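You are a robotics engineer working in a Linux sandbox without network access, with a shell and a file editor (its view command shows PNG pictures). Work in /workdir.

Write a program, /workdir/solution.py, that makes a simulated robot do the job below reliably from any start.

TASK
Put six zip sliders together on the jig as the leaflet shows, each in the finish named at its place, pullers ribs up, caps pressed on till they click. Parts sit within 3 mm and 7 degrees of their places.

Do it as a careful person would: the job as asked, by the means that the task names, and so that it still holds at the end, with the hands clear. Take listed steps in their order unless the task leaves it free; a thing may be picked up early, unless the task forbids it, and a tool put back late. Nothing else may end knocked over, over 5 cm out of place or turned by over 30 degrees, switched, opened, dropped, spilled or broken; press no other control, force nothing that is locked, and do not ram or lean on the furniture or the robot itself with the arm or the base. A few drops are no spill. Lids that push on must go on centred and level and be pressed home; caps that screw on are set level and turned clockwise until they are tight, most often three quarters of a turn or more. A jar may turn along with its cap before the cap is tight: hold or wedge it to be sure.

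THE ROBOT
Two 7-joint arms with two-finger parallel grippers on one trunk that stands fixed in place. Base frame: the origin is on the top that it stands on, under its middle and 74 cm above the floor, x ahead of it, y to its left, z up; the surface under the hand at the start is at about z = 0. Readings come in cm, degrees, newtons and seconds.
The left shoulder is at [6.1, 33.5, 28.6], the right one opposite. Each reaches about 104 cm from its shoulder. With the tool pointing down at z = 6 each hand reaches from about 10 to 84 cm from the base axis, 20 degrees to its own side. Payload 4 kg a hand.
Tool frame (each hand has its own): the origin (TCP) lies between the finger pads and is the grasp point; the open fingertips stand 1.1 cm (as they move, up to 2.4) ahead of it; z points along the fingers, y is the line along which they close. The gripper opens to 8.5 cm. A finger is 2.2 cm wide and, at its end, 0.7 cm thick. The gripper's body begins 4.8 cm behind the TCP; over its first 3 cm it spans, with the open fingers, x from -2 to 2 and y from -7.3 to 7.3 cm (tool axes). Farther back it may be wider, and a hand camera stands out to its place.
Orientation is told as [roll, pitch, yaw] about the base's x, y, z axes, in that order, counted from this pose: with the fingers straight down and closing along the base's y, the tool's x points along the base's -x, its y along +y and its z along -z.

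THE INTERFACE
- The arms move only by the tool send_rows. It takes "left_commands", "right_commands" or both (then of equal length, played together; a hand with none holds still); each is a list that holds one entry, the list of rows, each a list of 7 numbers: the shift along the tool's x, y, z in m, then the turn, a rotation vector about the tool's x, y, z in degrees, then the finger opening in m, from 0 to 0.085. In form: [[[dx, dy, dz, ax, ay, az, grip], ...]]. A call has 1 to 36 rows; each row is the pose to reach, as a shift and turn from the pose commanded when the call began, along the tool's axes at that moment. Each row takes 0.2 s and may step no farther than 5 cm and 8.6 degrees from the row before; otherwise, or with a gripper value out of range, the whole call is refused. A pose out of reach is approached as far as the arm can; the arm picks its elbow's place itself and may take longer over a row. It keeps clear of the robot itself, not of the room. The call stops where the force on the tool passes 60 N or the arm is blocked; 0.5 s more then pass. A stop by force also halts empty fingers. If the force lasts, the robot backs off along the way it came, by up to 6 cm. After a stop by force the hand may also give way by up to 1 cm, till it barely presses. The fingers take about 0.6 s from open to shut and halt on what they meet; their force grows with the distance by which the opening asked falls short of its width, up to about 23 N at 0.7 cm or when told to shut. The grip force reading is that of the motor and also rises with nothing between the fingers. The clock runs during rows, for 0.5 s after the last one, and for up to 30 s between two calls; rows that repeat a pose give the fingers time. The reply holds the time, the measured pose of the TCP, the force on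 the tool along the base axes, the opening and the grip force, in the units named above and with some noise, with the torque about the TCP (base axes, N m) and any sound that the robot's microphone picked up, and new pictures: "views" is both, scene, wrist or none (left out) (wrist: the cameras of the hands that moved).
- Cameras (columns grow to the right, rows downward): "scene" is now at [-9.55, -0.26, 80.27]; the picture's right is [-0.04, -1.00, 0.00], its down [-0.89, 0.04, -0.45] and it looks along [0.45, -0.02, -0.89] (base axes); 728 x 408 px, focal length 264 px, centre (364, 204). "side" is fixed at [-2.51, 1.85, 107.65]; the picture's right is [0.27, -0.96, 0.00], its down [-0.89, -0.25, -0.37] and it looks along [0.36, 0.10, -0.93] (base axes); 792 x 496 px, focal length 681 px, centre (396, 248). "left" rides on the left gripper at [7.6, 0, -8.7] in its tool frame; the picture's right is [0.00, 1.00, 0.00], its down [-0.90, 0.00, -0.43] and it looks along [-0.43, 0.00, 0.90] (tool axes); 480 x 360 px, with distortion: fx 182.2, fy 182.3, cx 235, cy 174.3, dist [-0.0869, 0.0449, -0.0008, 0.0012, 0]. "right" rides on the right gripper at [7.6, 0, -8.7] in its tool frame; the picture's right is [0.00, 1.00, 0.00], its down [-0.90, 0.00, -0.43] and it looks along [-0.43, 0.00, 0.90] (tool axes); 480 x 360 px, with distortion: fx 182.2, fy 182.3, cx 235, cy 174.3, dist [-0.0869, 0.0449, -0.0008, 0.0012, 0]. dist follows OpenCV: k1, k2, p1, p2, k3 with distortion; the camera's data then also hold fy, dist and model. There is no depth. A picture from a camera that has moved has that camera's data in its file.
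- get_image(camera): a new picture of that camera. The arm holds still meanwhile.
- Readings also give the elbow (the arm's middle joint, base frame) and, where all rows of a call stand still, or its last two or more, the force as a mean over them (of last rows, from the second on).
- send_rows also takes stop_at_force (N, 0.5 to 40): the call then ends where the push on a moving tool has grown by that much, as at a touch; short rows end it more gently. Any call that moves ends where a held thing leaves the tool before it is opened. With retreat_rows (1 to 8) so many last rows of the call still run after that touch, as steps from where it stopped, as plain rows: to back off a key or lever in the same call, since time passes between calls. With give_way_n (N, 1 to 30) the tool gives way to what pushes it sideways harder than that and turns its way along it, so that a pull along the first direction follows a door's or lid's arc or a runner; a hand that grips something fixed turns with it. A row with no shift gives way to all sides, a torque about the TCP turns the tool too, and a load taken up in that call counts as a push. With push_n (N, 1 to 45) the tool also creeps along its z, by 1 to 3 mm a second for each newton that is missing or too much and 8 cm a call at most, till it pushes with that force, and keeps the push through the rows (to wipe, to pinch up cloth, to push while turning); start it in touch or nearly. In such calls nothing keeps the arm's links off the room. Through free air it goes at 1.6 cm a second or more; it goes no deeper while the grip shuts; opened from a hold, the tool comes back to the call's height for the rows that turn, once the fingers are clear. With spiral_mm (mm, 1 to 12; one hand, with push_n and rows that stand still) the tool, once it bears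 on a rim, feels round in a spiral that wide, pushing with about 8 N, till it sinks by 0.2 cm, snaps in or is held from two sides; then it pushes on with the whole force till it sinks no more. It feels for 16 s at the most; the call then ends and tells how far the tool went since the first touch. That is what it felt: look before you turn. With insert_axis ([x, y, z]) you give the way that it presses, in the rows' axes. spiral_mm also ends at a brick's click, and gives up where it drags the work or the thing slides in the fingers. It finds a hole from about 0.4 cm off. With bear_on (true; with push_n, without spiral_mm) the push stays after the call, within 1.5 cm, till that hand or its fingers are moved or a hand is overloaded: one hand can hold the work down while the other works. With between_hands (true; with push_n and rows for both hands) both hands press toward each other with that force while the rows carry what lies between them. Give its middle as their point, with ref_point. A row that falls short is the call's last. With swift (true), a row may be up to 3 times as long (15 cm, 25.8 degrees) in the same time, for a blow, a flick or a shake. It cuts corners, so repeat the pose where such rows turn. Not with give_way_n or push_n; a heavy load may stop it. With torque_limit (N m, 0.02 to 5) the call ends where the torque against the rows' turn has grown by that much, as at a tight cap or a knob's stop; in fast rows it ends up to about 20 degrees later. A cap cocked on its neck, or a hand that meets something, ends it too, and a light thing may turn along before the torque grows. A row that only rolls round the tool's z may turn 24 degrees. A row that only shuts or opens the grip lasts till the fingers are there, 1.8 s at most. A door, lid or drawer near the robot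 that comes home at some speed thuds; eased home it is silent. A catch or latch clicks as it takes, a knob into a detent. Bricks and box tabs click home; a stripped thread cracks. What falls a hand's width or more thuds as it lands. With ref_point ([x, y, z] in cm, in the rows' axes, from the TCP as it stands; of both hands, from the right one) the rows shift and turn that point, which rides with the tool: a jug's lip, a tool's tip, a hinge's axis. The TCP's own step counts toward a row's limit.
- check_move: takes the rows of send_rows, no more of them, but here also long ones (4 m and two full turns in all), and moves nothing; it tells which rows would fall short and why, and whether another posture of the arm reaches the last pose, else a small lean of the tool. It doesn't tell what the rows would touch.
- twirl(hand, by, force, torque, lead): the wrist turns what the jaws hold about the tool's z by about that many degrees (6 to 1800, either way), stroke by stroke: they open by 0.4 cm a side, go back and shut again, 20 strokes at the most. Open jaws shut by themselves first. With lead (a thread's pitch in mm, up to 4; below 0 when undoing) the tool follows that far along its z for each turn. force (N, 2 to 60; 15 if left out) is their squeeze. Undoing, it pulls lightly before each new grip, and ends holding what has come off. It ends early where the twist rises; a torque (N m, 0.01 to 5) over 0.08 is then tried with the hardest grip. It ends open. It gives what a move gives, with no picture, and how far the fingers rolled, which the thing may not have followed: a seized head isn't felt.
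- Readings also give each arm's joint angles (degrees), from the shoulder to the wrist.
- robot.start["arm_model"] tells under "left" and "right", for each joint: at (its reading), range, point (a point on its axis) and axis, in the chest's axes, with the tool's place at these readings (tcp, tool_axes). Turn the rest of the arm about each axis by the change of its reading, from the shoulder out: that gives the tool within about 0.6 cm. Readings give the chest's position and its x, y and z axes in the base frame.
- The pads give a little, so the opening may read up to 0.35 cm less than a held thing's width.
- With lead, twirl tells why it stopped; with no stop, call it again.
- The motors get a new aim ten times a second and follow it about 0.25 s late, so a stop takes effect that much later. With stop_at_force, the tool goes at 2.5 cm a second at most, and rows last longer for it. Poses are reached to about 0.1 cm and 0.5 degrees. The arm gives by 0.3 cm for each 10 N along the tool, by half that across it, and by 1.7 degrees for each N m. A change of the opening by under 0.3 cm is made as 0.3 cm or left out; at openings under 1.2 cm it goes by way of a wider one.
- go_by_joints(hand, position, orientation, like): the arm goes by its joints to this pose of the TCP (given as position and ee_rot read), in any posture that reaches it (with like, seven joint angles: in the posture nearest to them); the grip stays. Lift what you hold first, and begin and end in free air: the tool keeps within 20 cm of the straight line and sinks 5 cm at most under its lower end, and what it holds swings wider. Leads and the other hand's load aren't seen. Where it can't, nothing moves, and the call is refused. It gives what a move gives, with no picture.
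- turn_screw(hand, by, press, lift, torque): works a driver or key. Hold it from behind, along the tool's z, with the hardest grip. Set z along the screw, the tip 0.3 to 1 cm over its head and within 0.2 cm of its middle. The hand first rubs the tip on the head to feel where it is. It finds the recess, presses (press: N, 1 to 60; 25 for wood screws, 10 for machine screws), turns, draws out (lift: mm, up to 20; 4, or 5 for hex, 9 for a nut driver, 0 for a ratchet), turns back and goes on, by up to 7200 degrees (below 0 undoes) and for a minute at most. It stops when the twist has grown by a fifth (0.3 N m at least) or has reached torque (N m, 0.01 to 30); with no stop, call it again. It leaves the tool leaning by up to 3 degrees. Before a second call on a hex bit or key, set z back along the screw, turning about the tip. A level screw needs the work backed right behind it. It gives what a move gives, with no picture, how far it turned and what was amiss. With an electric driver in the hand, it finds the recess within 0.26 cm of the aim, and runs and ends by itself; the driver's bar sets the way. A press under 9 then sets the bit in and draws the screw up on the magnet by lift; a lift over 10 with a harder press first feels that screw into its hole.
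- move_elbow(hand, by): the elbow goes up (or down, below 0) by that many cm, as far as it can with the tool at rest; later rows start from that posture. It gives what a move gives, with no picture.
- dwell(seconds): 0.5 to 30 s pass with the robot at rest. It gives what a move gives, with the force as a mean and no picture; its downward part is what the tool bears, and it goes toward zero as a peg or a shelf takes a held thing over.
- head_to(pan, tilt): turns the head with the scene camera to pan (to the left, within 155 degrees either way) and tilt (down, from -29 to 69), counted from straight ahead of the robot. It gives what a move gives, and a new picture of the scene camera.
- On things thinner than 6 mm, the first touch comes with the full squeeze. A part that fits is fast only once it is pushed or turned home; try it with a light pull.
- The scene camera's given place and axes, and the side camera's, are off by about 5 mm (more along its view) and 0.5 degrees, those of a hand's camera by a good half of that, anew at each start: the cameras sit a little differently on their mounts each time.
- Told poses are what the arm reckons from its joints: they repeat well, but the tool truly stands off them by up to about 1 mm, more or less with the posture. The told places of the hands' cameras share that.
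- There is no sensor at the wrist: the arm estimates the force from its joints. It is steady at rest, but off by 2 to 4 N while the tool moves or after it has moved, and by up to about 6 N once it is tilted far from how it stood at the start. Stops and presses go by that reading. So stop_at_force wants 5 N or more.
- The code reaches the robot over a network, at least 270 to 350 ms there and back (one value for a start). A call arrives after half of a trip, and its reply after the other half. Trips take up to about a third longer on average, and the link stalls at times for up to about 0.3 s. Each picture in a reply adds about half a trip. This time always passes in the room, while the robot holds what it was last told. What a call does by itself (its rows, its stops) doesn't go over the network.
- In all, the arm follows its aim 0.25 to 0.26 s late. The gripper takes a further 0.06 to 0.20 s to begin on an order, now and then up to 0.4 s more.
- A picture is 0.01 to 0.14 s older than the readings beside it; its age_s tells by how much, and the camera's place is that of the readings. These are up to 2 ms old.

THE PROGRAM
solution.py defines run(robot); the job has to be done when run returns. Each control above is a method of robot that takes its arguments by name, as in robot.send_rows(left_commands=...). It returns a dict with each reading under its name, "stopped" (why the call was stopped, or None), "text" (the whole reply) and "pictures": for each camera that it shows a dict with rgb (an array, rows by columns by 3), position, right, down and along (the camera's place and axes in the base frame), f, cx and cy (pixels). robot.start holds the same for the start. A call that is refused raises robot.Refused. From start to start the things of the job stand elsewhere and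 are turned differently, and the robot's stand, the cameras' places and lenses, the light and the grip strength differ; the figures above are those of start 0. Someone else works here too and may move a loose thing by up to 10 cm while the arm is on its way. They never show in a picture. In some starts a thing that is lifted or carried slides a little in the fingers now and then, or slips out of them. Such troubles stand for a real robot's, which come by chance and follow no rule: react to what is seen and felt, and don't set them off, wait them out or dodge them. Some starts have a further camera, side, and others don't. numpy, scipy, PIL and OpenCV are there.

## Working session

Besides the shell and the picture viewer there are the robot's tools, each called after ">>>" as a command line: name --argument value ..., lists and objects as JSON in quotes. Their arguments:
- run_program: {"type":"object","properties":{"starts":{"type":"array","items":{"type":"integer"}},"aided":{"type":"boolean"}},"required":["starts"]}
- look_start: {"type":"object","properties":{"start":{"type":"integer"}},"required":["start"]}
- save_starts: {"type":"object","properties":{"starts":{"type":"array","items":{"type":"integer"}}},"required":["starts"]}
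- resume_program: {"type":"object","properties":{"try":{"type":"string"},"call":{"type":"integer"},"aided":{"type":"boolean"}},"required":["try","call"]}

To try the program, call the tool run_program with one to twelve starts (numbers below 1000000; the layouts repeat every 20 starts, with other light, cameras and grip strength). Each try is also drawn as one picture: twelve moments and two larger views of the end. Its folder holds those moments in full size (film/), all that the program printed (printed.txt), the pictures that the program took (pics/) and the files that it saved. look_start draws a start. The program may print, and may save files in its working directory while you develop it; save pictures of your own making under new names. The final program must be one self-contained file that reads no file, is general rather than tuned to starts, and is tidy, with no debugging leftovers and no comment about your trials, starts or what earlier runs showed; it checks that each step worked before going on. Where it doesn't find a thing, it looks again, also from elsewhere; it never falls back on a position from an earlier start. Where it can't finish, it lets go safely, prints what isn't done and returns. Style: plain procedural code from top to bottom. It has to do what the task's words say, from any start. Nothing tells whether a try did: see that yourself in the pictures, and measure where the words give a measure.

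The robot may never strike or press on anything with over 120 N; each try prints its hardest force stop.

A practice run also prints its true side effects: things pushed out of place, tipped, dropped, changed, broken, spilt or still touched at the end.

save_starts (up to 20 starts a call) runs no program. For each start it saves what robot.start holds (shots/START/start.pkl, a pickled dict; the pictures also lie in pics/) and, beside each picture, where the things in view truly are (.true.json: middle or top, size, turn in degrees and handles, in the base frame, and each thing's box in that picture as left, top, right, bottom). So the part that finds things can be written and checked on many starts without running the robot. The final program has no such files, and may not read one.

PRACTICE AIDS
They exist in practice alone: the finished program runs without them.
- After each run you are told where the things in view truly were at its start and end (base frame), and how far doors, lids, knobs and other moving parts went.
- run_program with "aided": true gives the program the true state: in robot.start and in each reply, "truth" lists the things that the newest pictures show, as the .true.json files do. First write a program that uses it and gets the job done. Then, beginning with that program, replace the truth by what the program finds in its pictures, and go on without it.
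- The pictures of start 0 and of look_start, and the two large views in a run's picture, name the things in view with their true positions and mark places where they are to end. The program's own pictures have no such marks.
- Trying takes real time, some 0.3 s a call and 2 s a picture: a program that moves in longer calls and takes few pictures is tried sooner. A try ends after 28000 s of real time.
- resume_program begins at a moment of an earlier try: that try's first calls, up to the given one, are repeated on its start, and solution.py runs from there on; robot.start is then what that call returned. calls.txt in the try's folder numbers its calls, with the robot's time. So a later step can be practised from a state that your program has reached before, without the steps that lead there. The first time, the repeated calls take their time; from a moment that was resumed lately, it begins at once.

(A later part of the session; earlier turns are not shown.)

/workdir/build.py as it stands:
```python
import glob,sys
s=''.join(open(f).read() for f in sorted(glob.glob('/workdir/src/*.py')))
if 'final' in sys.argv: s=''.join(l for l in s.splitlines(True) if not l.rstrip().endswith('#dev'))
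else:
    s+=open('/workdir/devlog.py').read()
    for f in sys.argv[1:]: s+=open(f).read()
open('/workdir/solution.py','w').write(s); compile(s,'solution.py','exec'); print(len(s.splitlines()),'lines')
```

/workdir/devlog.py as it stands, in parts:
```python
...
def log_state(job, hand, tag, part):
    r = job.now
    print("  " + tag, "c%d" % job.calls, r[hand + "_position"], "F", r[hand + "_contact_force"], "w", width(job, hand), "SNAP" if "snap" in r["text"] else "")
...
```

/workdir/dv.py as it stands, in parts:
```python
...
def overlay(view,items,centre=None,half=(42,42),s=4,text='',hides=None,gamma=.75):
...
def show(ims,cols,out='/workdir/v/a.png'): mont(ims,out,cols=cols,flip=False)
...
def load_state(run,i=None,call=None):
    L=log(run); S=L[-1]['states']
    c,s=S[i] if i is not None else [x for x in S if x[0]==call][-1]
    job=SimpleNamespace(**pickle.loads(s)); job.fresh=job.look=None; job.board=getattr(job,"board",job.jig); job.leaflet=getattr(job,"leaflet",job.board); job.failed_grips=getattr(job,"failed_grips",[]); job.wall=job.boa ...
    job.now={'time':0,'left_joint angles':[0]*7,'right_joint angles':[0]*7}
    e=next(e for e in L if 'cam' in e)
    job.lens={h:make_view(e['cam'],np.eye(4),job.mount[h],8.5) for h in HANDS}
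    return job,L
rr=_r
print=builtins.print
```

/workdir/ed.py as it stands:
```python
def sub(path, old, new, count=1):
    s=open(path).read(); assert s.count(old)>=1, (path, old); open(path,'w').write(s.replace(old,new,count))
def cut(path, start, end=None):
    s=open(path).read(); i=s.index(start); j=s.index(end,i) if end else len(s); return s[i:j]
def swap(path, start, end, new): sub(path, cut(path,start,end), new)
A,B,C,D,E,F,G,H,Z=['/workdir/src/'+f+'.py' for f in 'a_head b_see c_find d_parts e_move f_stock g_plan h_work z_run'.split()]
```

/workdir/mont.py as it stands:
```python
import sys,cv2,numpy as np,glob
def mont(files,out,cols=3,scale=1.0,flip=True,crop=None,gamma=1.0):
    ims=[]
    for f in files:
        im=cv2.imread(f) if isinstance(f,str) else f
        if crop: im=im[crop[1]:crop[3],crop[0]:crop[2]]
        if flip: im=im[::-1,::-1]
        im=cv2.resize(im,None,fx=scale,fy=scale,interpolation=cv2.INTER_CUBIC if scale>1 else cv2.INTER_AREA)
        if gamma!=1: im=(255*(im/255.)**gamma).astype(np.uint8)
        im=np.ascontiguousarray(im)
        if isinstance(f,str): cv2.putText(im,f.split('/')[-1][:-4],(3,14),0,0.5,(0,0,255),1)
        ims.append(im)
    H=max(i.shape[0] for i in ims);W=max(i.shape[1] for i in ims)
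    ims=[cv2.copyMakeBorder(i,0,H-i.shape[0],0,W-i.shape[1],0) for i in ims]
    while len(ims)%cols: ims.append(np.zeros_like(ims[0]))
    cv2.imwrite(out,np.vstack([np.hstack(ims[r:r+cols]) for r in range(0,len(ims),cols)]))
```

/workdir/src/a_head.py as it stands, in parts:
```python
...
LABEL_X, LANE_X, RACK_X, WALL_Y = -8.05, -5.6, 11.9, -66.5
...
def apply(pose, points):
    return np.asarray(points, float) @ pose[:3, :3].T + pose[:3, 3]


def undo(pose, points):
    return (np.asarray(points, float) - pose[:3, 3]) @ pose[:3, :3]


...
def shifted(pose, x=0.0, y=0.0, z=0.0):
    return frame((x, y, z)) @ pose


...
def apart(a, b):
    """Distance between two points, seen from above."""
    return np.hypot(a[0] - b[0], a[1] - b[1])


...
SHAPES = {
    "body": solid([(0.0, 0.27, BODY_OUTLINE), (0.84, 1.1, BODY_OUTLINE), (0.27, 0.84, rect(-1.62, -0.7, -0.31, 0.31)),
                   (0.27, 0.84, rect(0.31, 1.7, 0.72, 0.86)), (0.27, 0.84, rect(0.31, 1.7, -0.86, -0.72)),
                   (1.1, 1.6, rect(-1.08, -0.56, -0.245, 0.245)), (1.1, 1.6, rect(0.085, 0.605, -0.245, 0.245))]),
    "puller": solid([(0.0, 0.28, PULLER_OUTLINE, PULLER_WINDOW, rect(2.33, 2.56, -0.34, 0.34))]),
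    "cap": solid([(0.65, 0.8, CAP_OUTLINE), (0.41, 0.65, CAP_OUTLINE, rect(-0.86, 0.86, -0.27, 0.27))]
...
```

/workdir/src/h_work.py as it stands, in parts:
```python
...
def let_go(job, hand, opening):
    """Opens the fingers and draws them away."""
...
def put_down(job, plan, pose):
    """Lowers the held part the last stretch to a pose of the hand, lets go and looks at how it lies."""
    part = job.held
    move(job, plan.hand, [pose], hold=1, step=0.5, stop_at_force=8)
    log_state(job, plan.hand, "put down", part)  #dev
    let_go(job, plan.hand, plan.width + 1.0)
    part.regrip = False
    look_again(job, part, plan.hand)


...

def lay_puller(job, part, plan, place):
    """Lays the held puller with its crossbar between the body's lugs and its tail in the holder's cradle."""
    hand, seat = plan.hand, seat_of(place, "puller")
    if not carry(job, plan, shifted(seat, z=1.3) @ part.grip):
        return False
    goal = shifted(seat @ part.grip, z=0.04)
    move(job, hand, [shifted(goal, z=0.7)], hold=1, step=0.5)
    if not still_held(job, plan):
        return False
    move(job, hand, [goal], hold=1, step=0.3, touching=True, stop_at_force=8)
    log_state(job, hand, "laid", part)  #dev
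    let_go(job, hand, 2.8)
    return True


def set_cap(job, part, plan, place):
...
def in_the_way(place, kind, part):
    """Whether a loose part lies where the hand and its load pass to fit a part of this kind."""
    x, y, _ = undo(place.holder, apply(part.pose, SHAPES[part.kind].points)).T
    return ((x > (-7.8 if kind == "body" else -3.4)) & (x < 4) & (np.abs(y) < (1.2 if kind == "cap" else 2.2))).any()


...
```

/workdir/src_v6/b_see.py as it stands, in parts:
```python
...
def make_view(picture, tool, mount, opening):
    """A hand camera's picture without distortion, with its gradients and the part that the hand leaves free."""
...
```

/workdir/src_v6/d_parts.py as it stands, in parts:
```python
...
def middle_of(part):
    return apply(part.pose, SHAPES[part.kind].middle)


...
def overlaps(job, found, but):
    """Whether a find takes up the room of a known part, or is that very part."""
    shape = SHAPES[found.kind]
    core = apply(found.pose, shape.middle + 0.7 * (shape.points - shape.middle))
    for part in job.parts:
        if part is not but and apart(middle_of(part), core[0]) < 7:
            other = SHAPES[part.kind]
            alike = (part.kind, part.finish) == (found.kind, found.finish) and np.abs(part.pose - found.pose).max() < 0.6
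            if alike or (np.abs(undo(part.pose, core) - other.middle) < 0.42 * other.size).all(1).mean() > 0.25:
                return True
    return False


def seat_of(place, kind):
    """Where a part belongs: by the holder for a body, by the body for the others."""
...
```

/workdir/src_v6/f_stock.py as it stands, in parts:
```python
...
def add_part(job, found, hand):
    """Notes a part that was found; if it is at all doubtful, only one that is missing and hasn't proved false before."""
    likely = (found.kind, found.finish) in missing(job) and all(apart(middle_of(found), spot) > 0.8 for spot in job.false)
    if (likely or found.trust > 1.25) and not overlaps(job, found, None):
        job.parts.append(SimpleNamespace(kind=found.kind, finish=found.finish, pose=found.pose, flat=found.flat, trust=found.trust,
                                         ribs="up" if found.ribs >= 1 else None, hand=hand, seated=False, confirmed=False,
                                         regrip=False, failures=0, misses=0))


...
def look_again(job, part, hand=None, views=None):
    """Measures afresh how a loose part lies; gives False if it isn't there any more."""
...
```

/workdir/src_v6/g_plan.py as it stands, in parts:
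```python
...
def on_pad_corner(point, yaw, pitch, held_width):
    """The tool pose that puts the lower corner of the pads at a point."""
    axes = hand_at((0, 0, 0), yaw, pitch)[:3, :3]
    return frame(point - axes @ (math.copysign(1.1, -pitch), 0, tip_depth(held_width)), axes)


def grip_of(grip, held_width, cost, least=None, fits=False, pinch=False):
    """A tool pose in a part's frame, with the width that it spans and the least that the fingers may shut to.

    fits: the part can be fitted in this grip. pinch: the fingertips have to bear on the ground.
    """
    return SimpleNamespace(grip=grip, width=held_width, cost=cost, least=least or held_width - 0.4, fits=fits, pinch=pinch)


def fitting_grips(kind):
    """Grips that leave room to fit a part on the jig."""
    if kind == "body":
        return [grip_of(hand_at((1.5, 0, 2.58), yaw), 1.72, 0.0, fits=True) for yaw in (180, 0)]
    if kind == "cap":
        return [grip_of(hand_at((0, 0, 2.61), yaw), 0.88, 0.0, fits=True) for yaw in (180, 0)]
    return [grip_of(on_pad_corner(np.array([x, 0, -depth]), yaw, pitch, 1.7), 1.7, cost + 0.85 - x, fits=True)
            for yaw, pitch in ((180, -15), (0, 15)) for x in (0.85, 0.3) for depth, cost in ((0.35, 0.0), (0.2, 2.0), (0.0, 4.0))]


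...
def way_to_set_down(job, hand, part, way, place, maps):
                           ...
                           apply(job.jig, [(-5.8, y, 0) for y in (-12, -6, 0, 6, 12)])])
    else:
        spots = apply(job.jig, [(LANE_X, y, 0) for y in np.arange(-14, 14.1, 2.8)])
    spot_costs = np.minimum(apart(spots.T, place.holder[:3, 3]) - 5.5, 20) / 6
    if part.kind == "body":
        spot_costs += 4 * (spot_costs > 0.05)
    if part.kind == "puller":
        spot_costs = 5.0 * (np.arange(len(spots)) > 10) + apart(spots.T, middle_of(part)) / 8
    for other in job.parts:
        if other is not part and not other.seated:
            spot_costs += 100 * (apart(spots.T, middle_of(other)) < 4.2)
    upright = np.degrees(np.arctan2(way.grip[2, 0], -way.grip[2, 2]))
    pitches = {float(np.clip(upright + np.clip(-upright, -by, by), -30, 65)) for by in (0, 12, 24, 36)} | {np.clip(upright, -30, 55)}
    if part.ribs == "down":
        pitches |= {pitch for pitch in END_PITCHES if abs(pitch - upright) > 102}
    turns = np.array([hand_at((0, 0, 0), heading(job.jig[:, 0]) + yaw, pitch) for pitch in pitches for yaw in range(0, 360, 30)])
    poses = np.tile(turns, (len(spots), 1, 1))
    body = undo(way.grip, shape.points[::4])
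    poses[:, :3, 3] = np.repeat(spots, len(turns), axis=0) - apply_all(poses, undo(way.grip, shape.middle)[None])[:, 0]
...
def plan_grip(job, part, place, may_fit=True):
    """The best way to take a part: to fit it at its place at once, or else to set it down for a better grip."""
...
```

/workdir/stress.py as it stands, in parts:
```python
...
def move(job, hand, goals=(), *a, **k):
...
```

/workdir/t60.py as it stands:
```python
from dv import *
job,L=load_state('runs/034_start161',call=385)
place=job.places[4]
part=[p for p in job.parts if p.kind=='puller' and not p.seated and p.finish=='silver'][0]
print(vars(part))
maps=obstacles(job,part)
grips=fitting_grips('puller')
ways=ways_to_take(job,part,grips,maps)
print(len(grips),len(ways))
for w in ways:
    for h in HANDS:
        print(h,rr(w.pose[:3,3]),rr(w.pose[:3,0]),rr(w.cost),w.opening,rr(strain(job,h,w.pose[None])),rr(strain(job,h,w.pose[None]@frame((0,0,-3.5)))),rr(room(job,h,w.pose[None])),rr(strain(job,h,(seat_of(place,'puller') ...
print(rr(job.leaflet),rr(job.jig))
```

```bash
cd /workdir; sed -n '170,186p;232,238p;276,345p' runs/034_start166/dev.txt | cut -c1-185; grep -n "" runs/034_start166/dev.txt | grep -i "p17[0-9]\|p18[0-9]" | head -3
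```

```text
PLAN t995 c366 3 black puller [44.54, -19.62, 1.95] y-2 t0 right w1.7 o3.3 cost 7.7 lean 15 FIT
  holder [-0.07  0.04 -0.  ] [0.42 0.61 0.53]
  seat p175 body [-0.02, 0.01, -0.0] [-0.0, -0.0, -0.1] s5.3 [0.6, 0.52, 0.47] 
  check 0.09 [0.54]
  shut c374 [44.43, -19.62, 4.2] F [0.2, 0.6, 3.1] w 1.68 
  laid c378 [33.43, -9.29, 5.53] F [-1.7, 0.3, 3.9] w 1.68 
  seat p179 puller [-0.08, 0.01, -0.0] [-0.5, 0.6, 0.4] s6.4 [0.61, 0.51, 0.52] 
  holder [-0.05  0.1  -0.  ] [0.4  0.49 0.46]
  seat p179 body [0.03, -0.02, 0.0] [-0.0, -0.0, -0.1] s3.6 [0.45, 0.45, 0.51] 
  seat p179 puller [-0.15, -0.03, 0.0] [-0.5, 0.6, 0.1] s6.4 [0.61, 0.51, 0.52] 
  again p179 [33.5, -9.2] black puller [34.42, -9.23, 3.12] y-179 t0 flat s3.1 tr0.9 [0.58, 0.49, 0.29] [0.1, -0.9, 'ribs', 1.9] 
PLAN t1040 c383 3 black puller [34.42, -9.23, 3.12] y-179 t0 right w1.7 o3.3 cost 18.5 lean 15 stop [44.67, -3.91, 1.98] y-0 t0
  check 0.11 [0.37]
  seat p183 puller [-0.24, -0.03, 0.0] [-0.3, 0.6, 0.2] s4.9 [0.54, 0.45, 0.47] 
  again p183 [34.4, -9.2] None
lost black puller [34.4, -9.2, 3.1]
  examine p189 [36.2, -10.9] None
PLAN t1422 c452 3 black puller [33.44, -9.21, 3.38] y1 t30 right w1.7 o3.3 cost 8.4 lean 15 FIT
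  holder [-0.09 -0.03 -0.  ] [0.32 0.62 0.36]
  seat p241 body [0.02, 0.02, -0.0] [0.0, -0.0, -0.3] s4.2 [0.66, 0.65, 0.51] 
  check 0.21 [0.37]
  seat p245 puller [-0.17, 0.07, -0.0] [0.5, 1.2, 0.1] s4.9 [0.51, 0.45, 0.44] 
  again p245 [33.4, -9.2] None
lost black puller [33.4, -9.2, 3.4]
  examine p291 [35.9, -12.1] None
  seat p291 puller [0.03, 0.12, -0.0] [-0.3, 1.8, 0.9] s0.4 [0.27, 0.29, 0.3] 
  examine p291 [35.9, -14.9] None
  seat p291 puller [-0.14, 0.08, -0.0] [-0.9, -0.1, 0.3] s5.1 [0.5, 0.33, 0.46] 
  examine p291 [35.9, -9.3] None
  examine p291 [36.2, -10.9] None
  examine p294 [35.9, -0.9] silver puller [33.62, -3.8, 3.52] y180 t15 LEAN s3.2 tr0.8 [0.24, 0.52, 0.52] [0.1, 0.4, 'ribs', 3.5] 
  examine p294 [36.2, 0.1] None
  examine p294 [36.2, -5.3] silver puller [32.48, -3.78, 3.39] y0 t11 LEAN s3.4 tr0.8 [0.48, 0.46, 0.45] [0.1, 0.4, 'ribs', 2.1] 
  examine p297 [33.6, -3.8] black puller [33.54, -4.74, 2.54] y180 t86 LEAN s2.4 tr0.6 [0.32, 0.5, 0.16] [-0.1, -0.8, 'ribs', 2.5] 
  seat p297 puller [0.0, 0.01, -0.0] [-1.6, 1.7, 0.6] s8.4 [0.64, 0.68, 0.54] 
  examine p297 [35.9, -6.5] black puller [33.54, -9.28, 3.43] y-0 t13 LEAN s5.3 tr1.5 [0.56, 0.61, 0.5] [0.0, -1.0, 'ribs', 1.9] 
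PLAN t1883 c518 3 black puller [33.54, -9.28, 3.43] y-0 t13 left w1.7 o3.3 cost 5.2 lean 16 FIT
  holder [0.09 0.03 0.  ] [0.46 0.57 0.63]
  seat p300 body [-0.03, -0.02, 0.0] [0.0, 0.0, 1.1] s4.3 [0.58, 0.39, 0.53] 
  check 0.08 [0.47]
  shut c525 [33.97, -9.42, 5.61] F [1.3, 1.3, 1.6] w 1.72 
  laid c529 [34.14, -9.35, 5.59] F [-0.3, 0.1, 6.9] w 1.72 
  seat p304 puller [0.09, -0.03, 0.11] [-0.3, -0.6, -1.4] s8.1 [0.6, 0.59, 0.54] 
  holder [ 0.06 -0.05  0.  ] [0.48 0.6  0.52]
  seat p304 body [-0.02, 0.04, 0.0] [-0.0, -0.0, -0.6] s4.5 [0.69, 0.48, 0.63] 
PLAN t1949 c534 4 silver puller [44.57, -14.18, 1.97] y3 t0 left w1.7 o3.3 cost 6.9 lean 15 FIT
  check 0.03 [0.76]
  shut c538 [44.45, -14.19, 4.26] F [1.5, 0.2, 2.3] w 1.68 
  laid c542 [33.58, -14.98, 5.49] F [1.4, 1.5, 3.1] w 1.68 
  seat p308 puller [0.06, 0.01, 0.07] [-0.0, 0.7, -0.3] s10.5 [0.62, 0.67, 0.67] 
  holder [ 0.05 -0.06  0.  ] [0.48 0.51 0.52]
  seat p308 body [-0.0, 0.05, 0.0] [-0.0, 0.0, 1.6] s4.5 [0.63, 0.52, 0.7] 
PLAN t1979 c547 5 gold puller [44.52, -9.19, 1.92] y-1 t0 left w1.7 o3.3 cost 6.8 lean 15 FIT
  holder [0.09 0.04 0.  ] [0.4  0.47 0.53]
  seat p311 body [-0.04, -0.05, 0.0] [0.0, 0.0, 0.8] s7.9 [0.58, 0.7, 0.61] 
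  check 0.08 [0.7]
  shut c554 [44.41, -9.23, 4.26] F [0.4, 0.0, 3.8] w 1.72 
  laid c558 [33.5, -20.52, 5.61] F [-0.2, -2.2, 2.9] w 1.68 
  jig share [0.62 0.36 0.67]
  seat p315 puller [0.01, -0.0, 0.07] [-0.7, 2.6, -0.6] s10.6 [0.68, 0.68, 0.65] 
  holder [ 0.08  0.03 -0.  ] [0.39 0.43 0.41]
  seat p315 body [-0.04, -0.05, 0.0] [0.0, 0.0, 0.3] s5.2 [0.62, 0.56, 0.55] 
PLAN t2017 c563 1 black cap [33.09, -26.48, 1.29] y133 t0 right w0.9 o2.5 cost 1.8 lean 0 FIT
  holder [-0.04  0.03  0.  ] [0.26 0.55 0.39]
  seat p318 body [-0.02, -0.06, 0.0] [0.0, -0.0, -0.1] s3.5 [0.67, 0.49, 0.52] 
  seat p318 puller [0.03, -0.02, 0.0] [0.3, 2.4, -0.0] s5.9 [0.54, 0.52, 0.47] 
  check 0.1 [0.7]
  shut c571 [33.2, -26.58, 3.52] F [-0.3, -0.2, 3.2] w 0.92 
  set (0, 0) 0.40 c577 [30.59, 1.91, 6.03] F [-1.4, -1.9, 12.5] w 0.92 
  press 0.10: 0.11 c582 [30.76, 1.94, 6.32] F [-1.7, 0.1, 9.6] w 0.0 
  press 0.45: 0.10 c583 [30.76, 1.97, 6.29] F [-2.5, -0.7, 15.8] w 0.0 
  !! call 584 ['heard: snap']
  press 0.70: 0.01 c584 [30.73, 1.95, 6.19] F [-3.4, -2.7, 20.8] w 0.0 SNAP
  nudged -4.12 c587 [28.61, 1.9, 5.68] F [-3.3, -3.1, 4.0] w 0.0 
PLAN t2077 c588 2 silver cap [27.39, -26.06, 1.3] y124 t0 left w0.9 o2.5 cost 2.9 lean 0 FIT
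  check 0.02 [0.6]
  shut c593 [27.41, -26.09, 3.57] F [1.3, -0.6, 2.6] w 0.92 
  set (0, 0) 0.43 c599 [30.84, -3.83, 6.1] F [-0.2, 1.6, 10.1] w 0.92 
  press 0.10: 0.21 c604 [30.9, -3.79, 6.42] F [0.3, 2.4, 12.6] w 0.0 
  !! call 605 ['heard: snap']
  press 0.45: 0.14 c605 [30.85, -3.75, 6.33] F [-0.7, 2.8, 17.7] w 0.0 SNAP
  press 0.70: 0.14 c606 [30.85, -3.76, 6.32] F [-1.3, 4.8, 22.2] w 0.0 
  press 0.95: 0.15 c607 [30.85, -3.76, 6.31] F [-2.0, 6.6, 28.9] w 0.0 
  press 1.20: 0.15 c608 [30.85, -3.77, 6.3] F [-2.4, 7.7, 33.2] w 0.0 
  press 1.50: 0.16 c609 [30.85, -3.78, 6.3] F [-3.0, 9.4, 39.7] w 0.0 
  pull 0.30: 0.03 c614 [30.81, -3.75, 5.86] F [-2.2, -1.1, -5.8] w 0.92 
  pull 0.45: 0.03 c615 [30.82, -3.74, 5.86] F [-0.6, -1.4, -10.4] w 0.92 
  pull 0.60: 0.04 c616 [30.82, -3.73, 5.87] F [0.1, -1.5, -13.8] w 0.92 
  !! call 617 ['heard: pop']
  pull 0.75: 0.76 c617 [30.91, -3.82, 6.59] F [-0.1, -0.7, -0.4] w 0.92 
  press 0.10: 0.20 c622 [30.83, -3.91, 6.41] F [-0.9, 1.2, 11.2] w 0.0 
  !! call 623 ['heard: snap']
  press 0.45: 0.13 c623 [30.82, -3.89, 6.32] F [-1.9, 2.8, 15.5] w 0.0 SNAP
  nudged -4.07 c626 [28.74, -3.76, 5.73] F [-2.5, 0.3, 2.0] w 0.0 
167:  seat p172 puller [0.1, -0.01, 0.06] [-0.9, 0.4, 0.1] s11.1 [0.68, 0.7, 0.68] 
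169:  seat p172 body [-0.01, 0.01, 0.0] [-0.0, -0.0, -0.2] s4.8 [0.77, 0.46, 0.73] 
172:  seat p175 body [-0.02, 0.01, -0.0] [-0.0, -0.0, -0.1] s5.3 [0.6, 0.52, 0.47] 
```

```bash
cd /workdir; cat t24.py | head -20; cat > t61.py <<'E'
from dv import *
run='runs/034_start163'
job,L=load_state(run,call=504)
def V(i): 
    e=L[i]; return make_view(e['cam'],e['tool'],job.mount[e['hand']],e['width'])
ims=[]
pl=job.places[2]
c=seat_of(pl,'cap')[:3,3]+(0.8,0,0)
for p in (208,212,245,274):
    for i in (p-2,p-1,p):
        ims.append(overlay(V(i),[],centre=c,half=(30,36),s=7,text='p%d'%i,gamma=.9))
show(ims,6)
E
python t61.py
```

```text
from dv import *
def views_of(run,idx):
    L=log(run); J=L[-1]
    return [make_view(L[i]['cam'],L[i]['tool'],J['mount'][L[i]['hand']],L[i]['width']) for i in idx]
if __name__=='__main__':
    ims=[]
    for run,idx,c in [('runs/024_start46',[53,54,55],(33.1,-26.5,1.3)),('runs/024_start41',[53,54,55],(29.5,-24.1,1.3)),('runs/024_start48',[141,142,143],(28.2,6.9,3.2))]:
        for v in views_of(run,idx): ims.append(overlay(v,[],centre=np.array(c),half=(60,45),s=4))
    show(ims,3)
```

View /workdir/v/a.png

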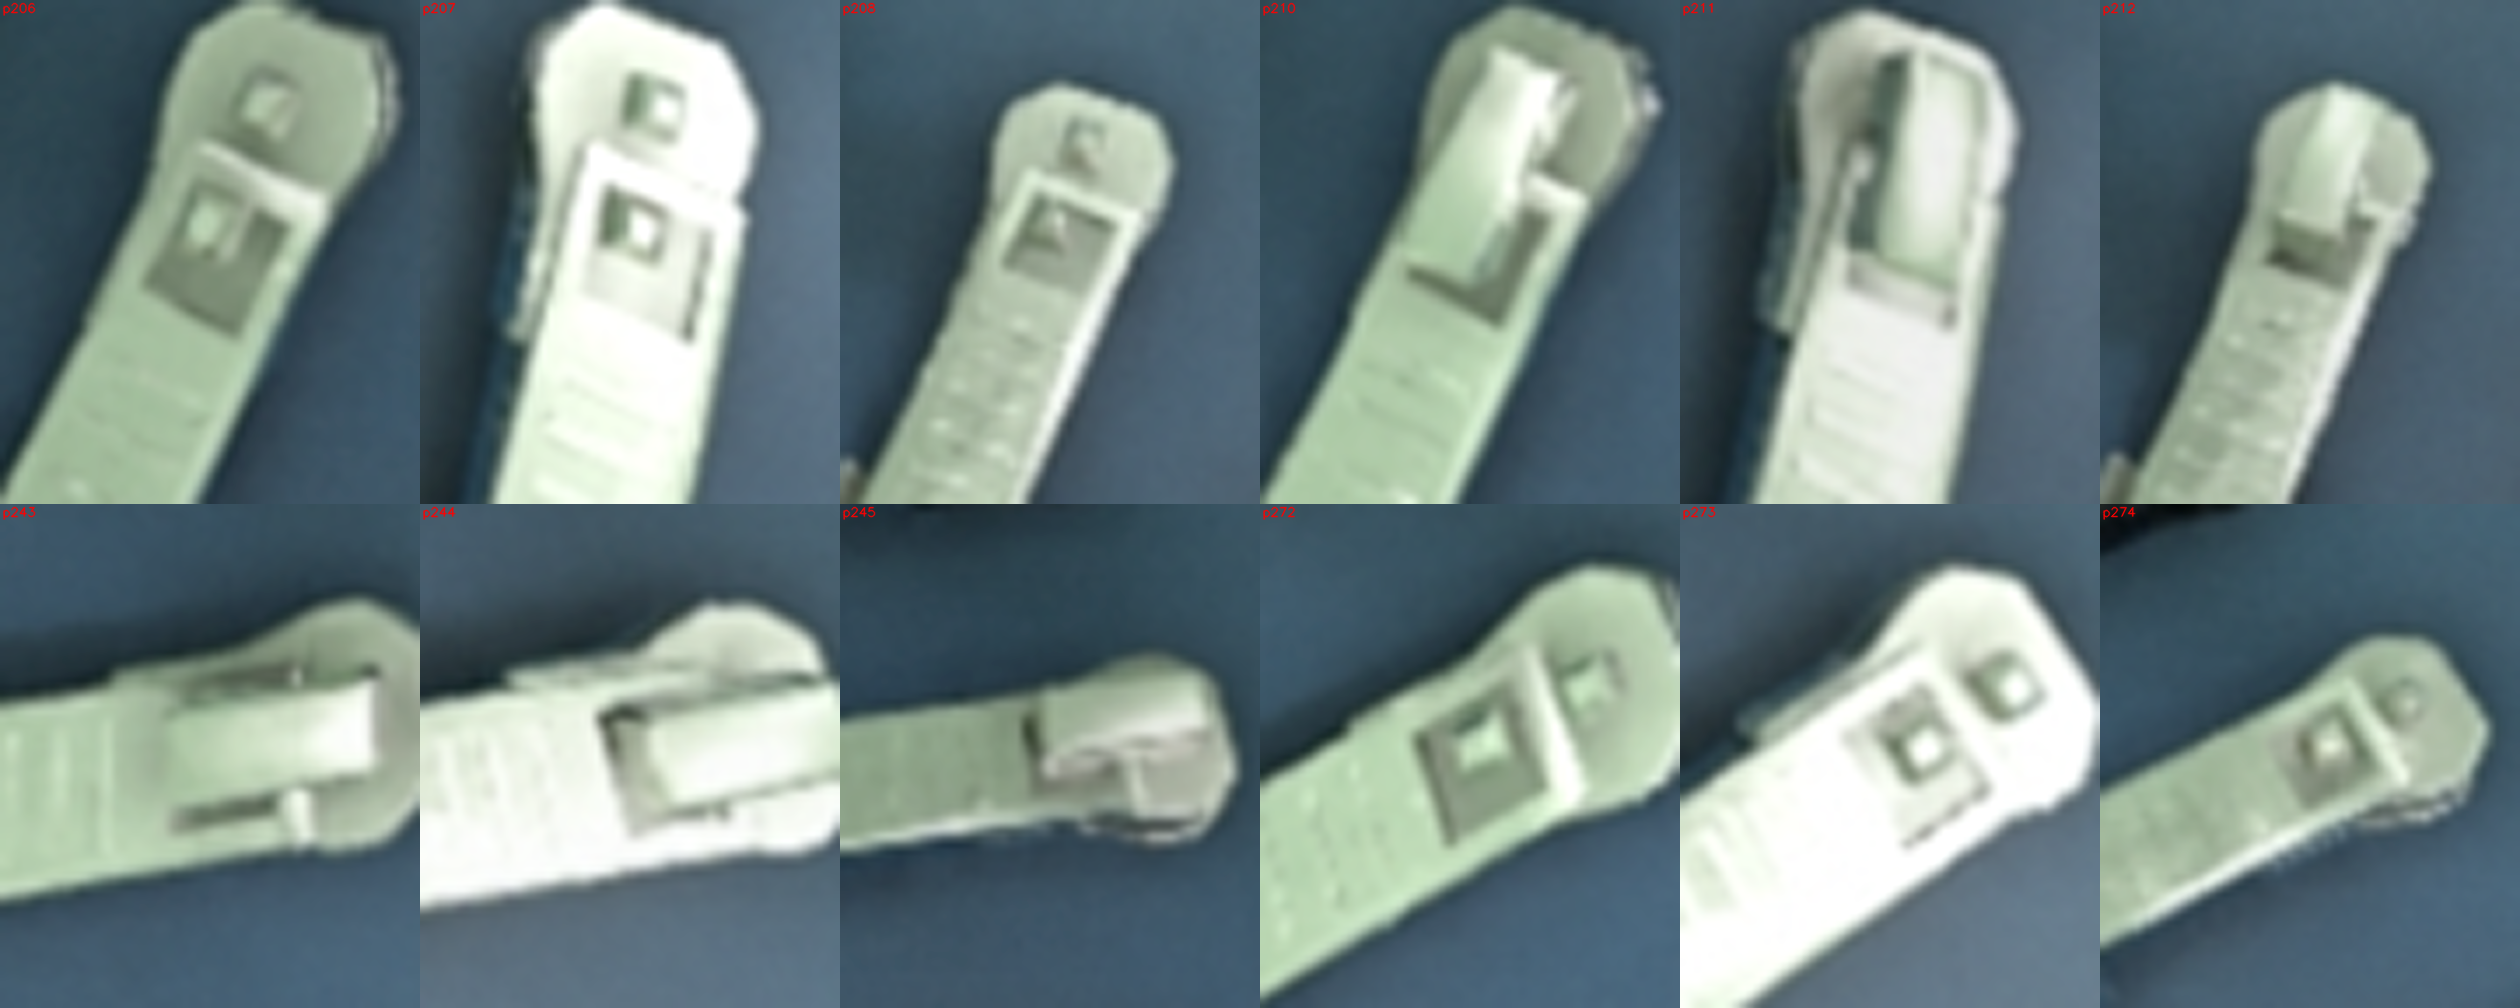

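```bash
cd /workdir; cp -r src src_v7; python - <<'E'
from ed import *
sub(G,'''    return [grip_of(on_pad_corner(np.array([x, 0, -depth]), yaw, pitch, 1.7), 1.7, cost + 0.85 - x, fits=True)
            for yaw, pitch in ((180, -15), (0, 15)) for x in (0.85, 0.3) for depth, cost in ((0.35, 0.0), (0.2, 2.0), (0.0, 4.0))]
''','''    return [grip_of(on_pad_corner(np.array([x, 0, -depth]), yaw, side * pitch, 1.7), 1.7, cost + 0.85 - x, fits=True)
            for yaw, side in ((180, -1), (0, 1)) for x in (0.85, 0.3)
            for pitch, depth, cost in ((15, 0.35, 0.0), (15, 0.2, 2.0), (15, 0.0, 4.0), (10, 0.2, 5.0), (10, 0.0, 7.0))]
''')
sub(G,'''    for other in job.parts:
        if other is not part and not other.seated:
            spot_costs''','''    if part.kind != "body":
        spot_costs += sum(3 * (apart(spots.T, stop) < 1.5) for stop in part.stops)
    for other in job.parts:
        if other is not part and not other.seated:
            spot_costs''')
sub(F,"regrip=False, failures=0, misses=0))","regrip=False, failures=0, misses=0, stops=[]))")
sub(H,'''    part.regrip = False
    look_again(job, part, plan.hand)''','''    part.regrip = False
    part.stops.append(middle_of(part))
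    look_again(job, part, plan.hand)''')
sub(H,'''    x, y, _ = undo(place.holder, apply(part.pose, SHAPES[part.kind].points)).T
    return ((x > (-7.8''','''    if kind == "body" and apart(middle_of(part), apply(place.holder, (LANE_X, 0, 0))) < 4.3:
        return True
    x, y, _ = undo(place.holder, apply(part.pose, SHAPES[part.kind].points)).T
    return ((x > (-7.8''')
sub(D,'''        if part is not but and apart(middle_of(part), core[0]) < 7:
''','''        underneath = part.seated and (part.kind, found.kind) == ("body", "puller")
        if part is not but and not underneath and apart(middle_of(part), core[0]) < 7:
''')
sub(H,'''    log_state(job, hand, "laid", part)  #dev
    let_go(job, hand, 2.8)
    return True
''','''    log_state(job, hand, "laid", part)  #dev
    let_go(job, hand, 2.8)
    centre_puller(job, place, hand)
    return True
''')
sub(H,'''def lay_puller(''','''def centre_puller(job, place, hand):
    """Pinches a body and its puller together by their sides: a puller that lies off to one side would block the cap."""
    poses = [seat_of(place, "body") @ shifted(way.grip, x=0.25, z=0.45) for way in fitting_grips("body")]
    pose = max(poses, key=lambda pose: pose[:3, 0] @ job.aim[hand][:3, 0])
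    move(job, hand, [shifted(pose, z=2.0)], hold=1)
    if move(job, hand, [pose], hold=1, step=0.5, stop_at_force=10):
        move(job, hand, opening=1.3, hold=4, touching=True)
        log_state(job, hand, "centred", None)  #dev
    let_go(job, hand, 2.8)


def lay_puller(''')
E
sed -i 's/\[setattr(p,"ribs"/[setattr(p,"stops",getattr(p,"stops",[])) for p in job.parts]; [setattr(p,"ribs"/' dv.py
cat >> t60.py <<'E'
pl=plan_grip(job,part,place); print(pl.hand,pl.cost,pl.stop is None,rr(pl.pose))
E
python t60.py | tail -24 | cut -c1-130; cat stress.py | head -70
```

```text
left [39.53, 11.56, 4.17] [0.97, 0.0, -0.26] 2.55 3.3 [103.42] [2.47] [0.35] [1.41] [27.66]
right [39.53, 11.56, 4.17] [0.97, 0.0, -0.26] 2.55 3.3 [103.51] [2.55] [0.35] [1.3] [-47.29]
left [39.53, 11.56, 4.37] [0.97, 0.0, -0.26] 4.55 3.3 [103.32] [2.36] [0.45] [1.41] [27.66]
right [39.53, 11.56, 4.37] [0.97, 0.0, -0.26] 4.55 3.3 [103.41] [2.45] [0.45] [1.3] [-47.29]
left [39.31, 11.56, 4.32] [0.98, 0.0, -0.17] 7.55 3.3 [1.74] [0.86] [1.61] [1.02] [29.36]
right [39.31, 11.56, 4.32] [0.98, 0.0, -0.17] 7.55 3.3 [1.84] [0.95] [1.61] [0.9] [-49.33]
left [40.08, 11.56, 4.02] [-0.97, -0.0, 0.26] 0.0 3.3 [104.81] [104.84] [5.31] [3.26] [-152.65]
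right [40.08, 11.56, 4.02] [-0.97, -0.0, 0.26] 0.0 3.3 [3.61] [3.64] [5.31] [104.14] [133.09]
left [40.08, 11.56, 4.17] [-0.97, -0.0, 0.26] 2.0 3.3 [104.81] [104.84] [5.38] [3.26] [-152.65]
right [40.08, 11.56, 4.17] [-0.97, -0.0, 0.26] 2.0 3.3 [3.61] [3.64] [5.38] [104.14] [133.09]
left [40.08, 11.56, 4.37] [-0.97, -0.0, 0.26] 4.0 3.3 [104.81] [104.84] [5.41] [3.26] [-152.65]
right [40.08, 11.56, 4.37] [-0.97, -0.0, 0.26] 4.0 3.3 [3.61] [3.64] [5.41] [104.14] [133.09]
left [39.86, 11.56, 4.12] [-0.98, -0.0, 0.17] 5.0 3.3 [104.27] [104.3] [5.95] [2.72] [-150.98]
right [39.86, 11.56, 4.12] [-0.98, -0.0, 0.17] 5.0 3.3 [3.09] [3.11] [5.95] [3.56] [131.08]
left [39.86, 11.56, 4.32] [-0.98, -0.0, 0.17] 7.0 3.3 [104.27] [104.3] [6.06] [2.72] [-150.98]
right [39.86, 11.56, 4.32] [-0.98, -0.0, 0.17] 7.0 3.3 [3.09] [3.11] [6.06] [3.56] [131.08]
left [39.53, 11.56, 4.17] [-0.97, -0.0, 0.26] 2.55 3.3 [104.79] [104.82] [5.85] [3.23] [-152.34]
right [39.53, 11.56, 4.17] [-0.97, -0.0, 0.26] 2.55 3.3 [3.59] [3.62] [5.85] [104.11] [132.71]
left [39.53, 11.56, 4.37] [-0.97, -0.0, 0.26] 4.55 3.3 [104.79] [104.82] [5.96] [3.23] [-152.34]
right [39.53, 11.56, 4.37] [-0.97, -0.0, 0.26] 4.55 3.3 [3.59] [3.62] [5.96] [104.11] [132.71]
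left [39.31, 11.56, 4.32] [-0.98, -0.0, 0.17] 7.55 3.3 [104.25] [104.28] [6.53] [2.7] [-150.64]
right [39.31, 11.56, 4.32] [-0.98, -0.0, 0.17] 7.55 3.3 [3.06] [3.09] [6.53] [3.53] [130.67]
[[1.0, -0.0, 0.0, 27.55], [0.0, 1.0, -0.0, -0.99], [-0.0, 0.0, 1.0, 1.9], [0.0, 0.0, 0.0, 1.0]] [[1.0, 0.0, -0.0, 27.82], [-0.0, 1
left 8.331587167705754 True [[0.98, 0.0, -0.17, 39.86], [0.0, -1.0, -0.0, 11.56], [-0.17, 0.0, -0.98, 4.12], [0.0, 0.0, 0.0, 1.0]]


_rng = np.random.default_rng()
_skim, _move = skim, move
DROP = []
def skim(job, plan, goal):
    way = _skim(job, plan, goal)
    if _rng.random() < {"body": 0.2, "puller": 0.45, "cap": 0.3}[job.held.kind] and len(way) > 6 and getattr(job.held, "dropped", 0) < 2:
        job.held.dropped = getattr(job.held, "dropped", 0) + 1
        DROP.append(plan)
    return way
def move(job, hand, goals=(), *a, **k):
    if not DROP:
        return _move(job, hand, goals, *a, **k)
    plan = DROP.pop()
    i = int(_rng.integers(2, len(goals) - 3))
    up = _rng.uniform(0, 1.2)
    _move(job, hand, [shifted(g, z=up) for g in goals[:i]])
    print("  STRESS drop", job.held.finish, job.held.kind, _pose(job.held.kind, held_pose(job, hand)))
    _move(job, hand, [shifted(g, z=up) for g in goals[i:i + 3]], opening=plan.width + 1.3)
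    _move(job, hand, [shifted(job.aim[hand], z=1.5)])
    _move(job, hand, opening=0.0, hold=3)
    return False
```

```bash
cd /workdir; python build.py
```

```text
1891 lines
```

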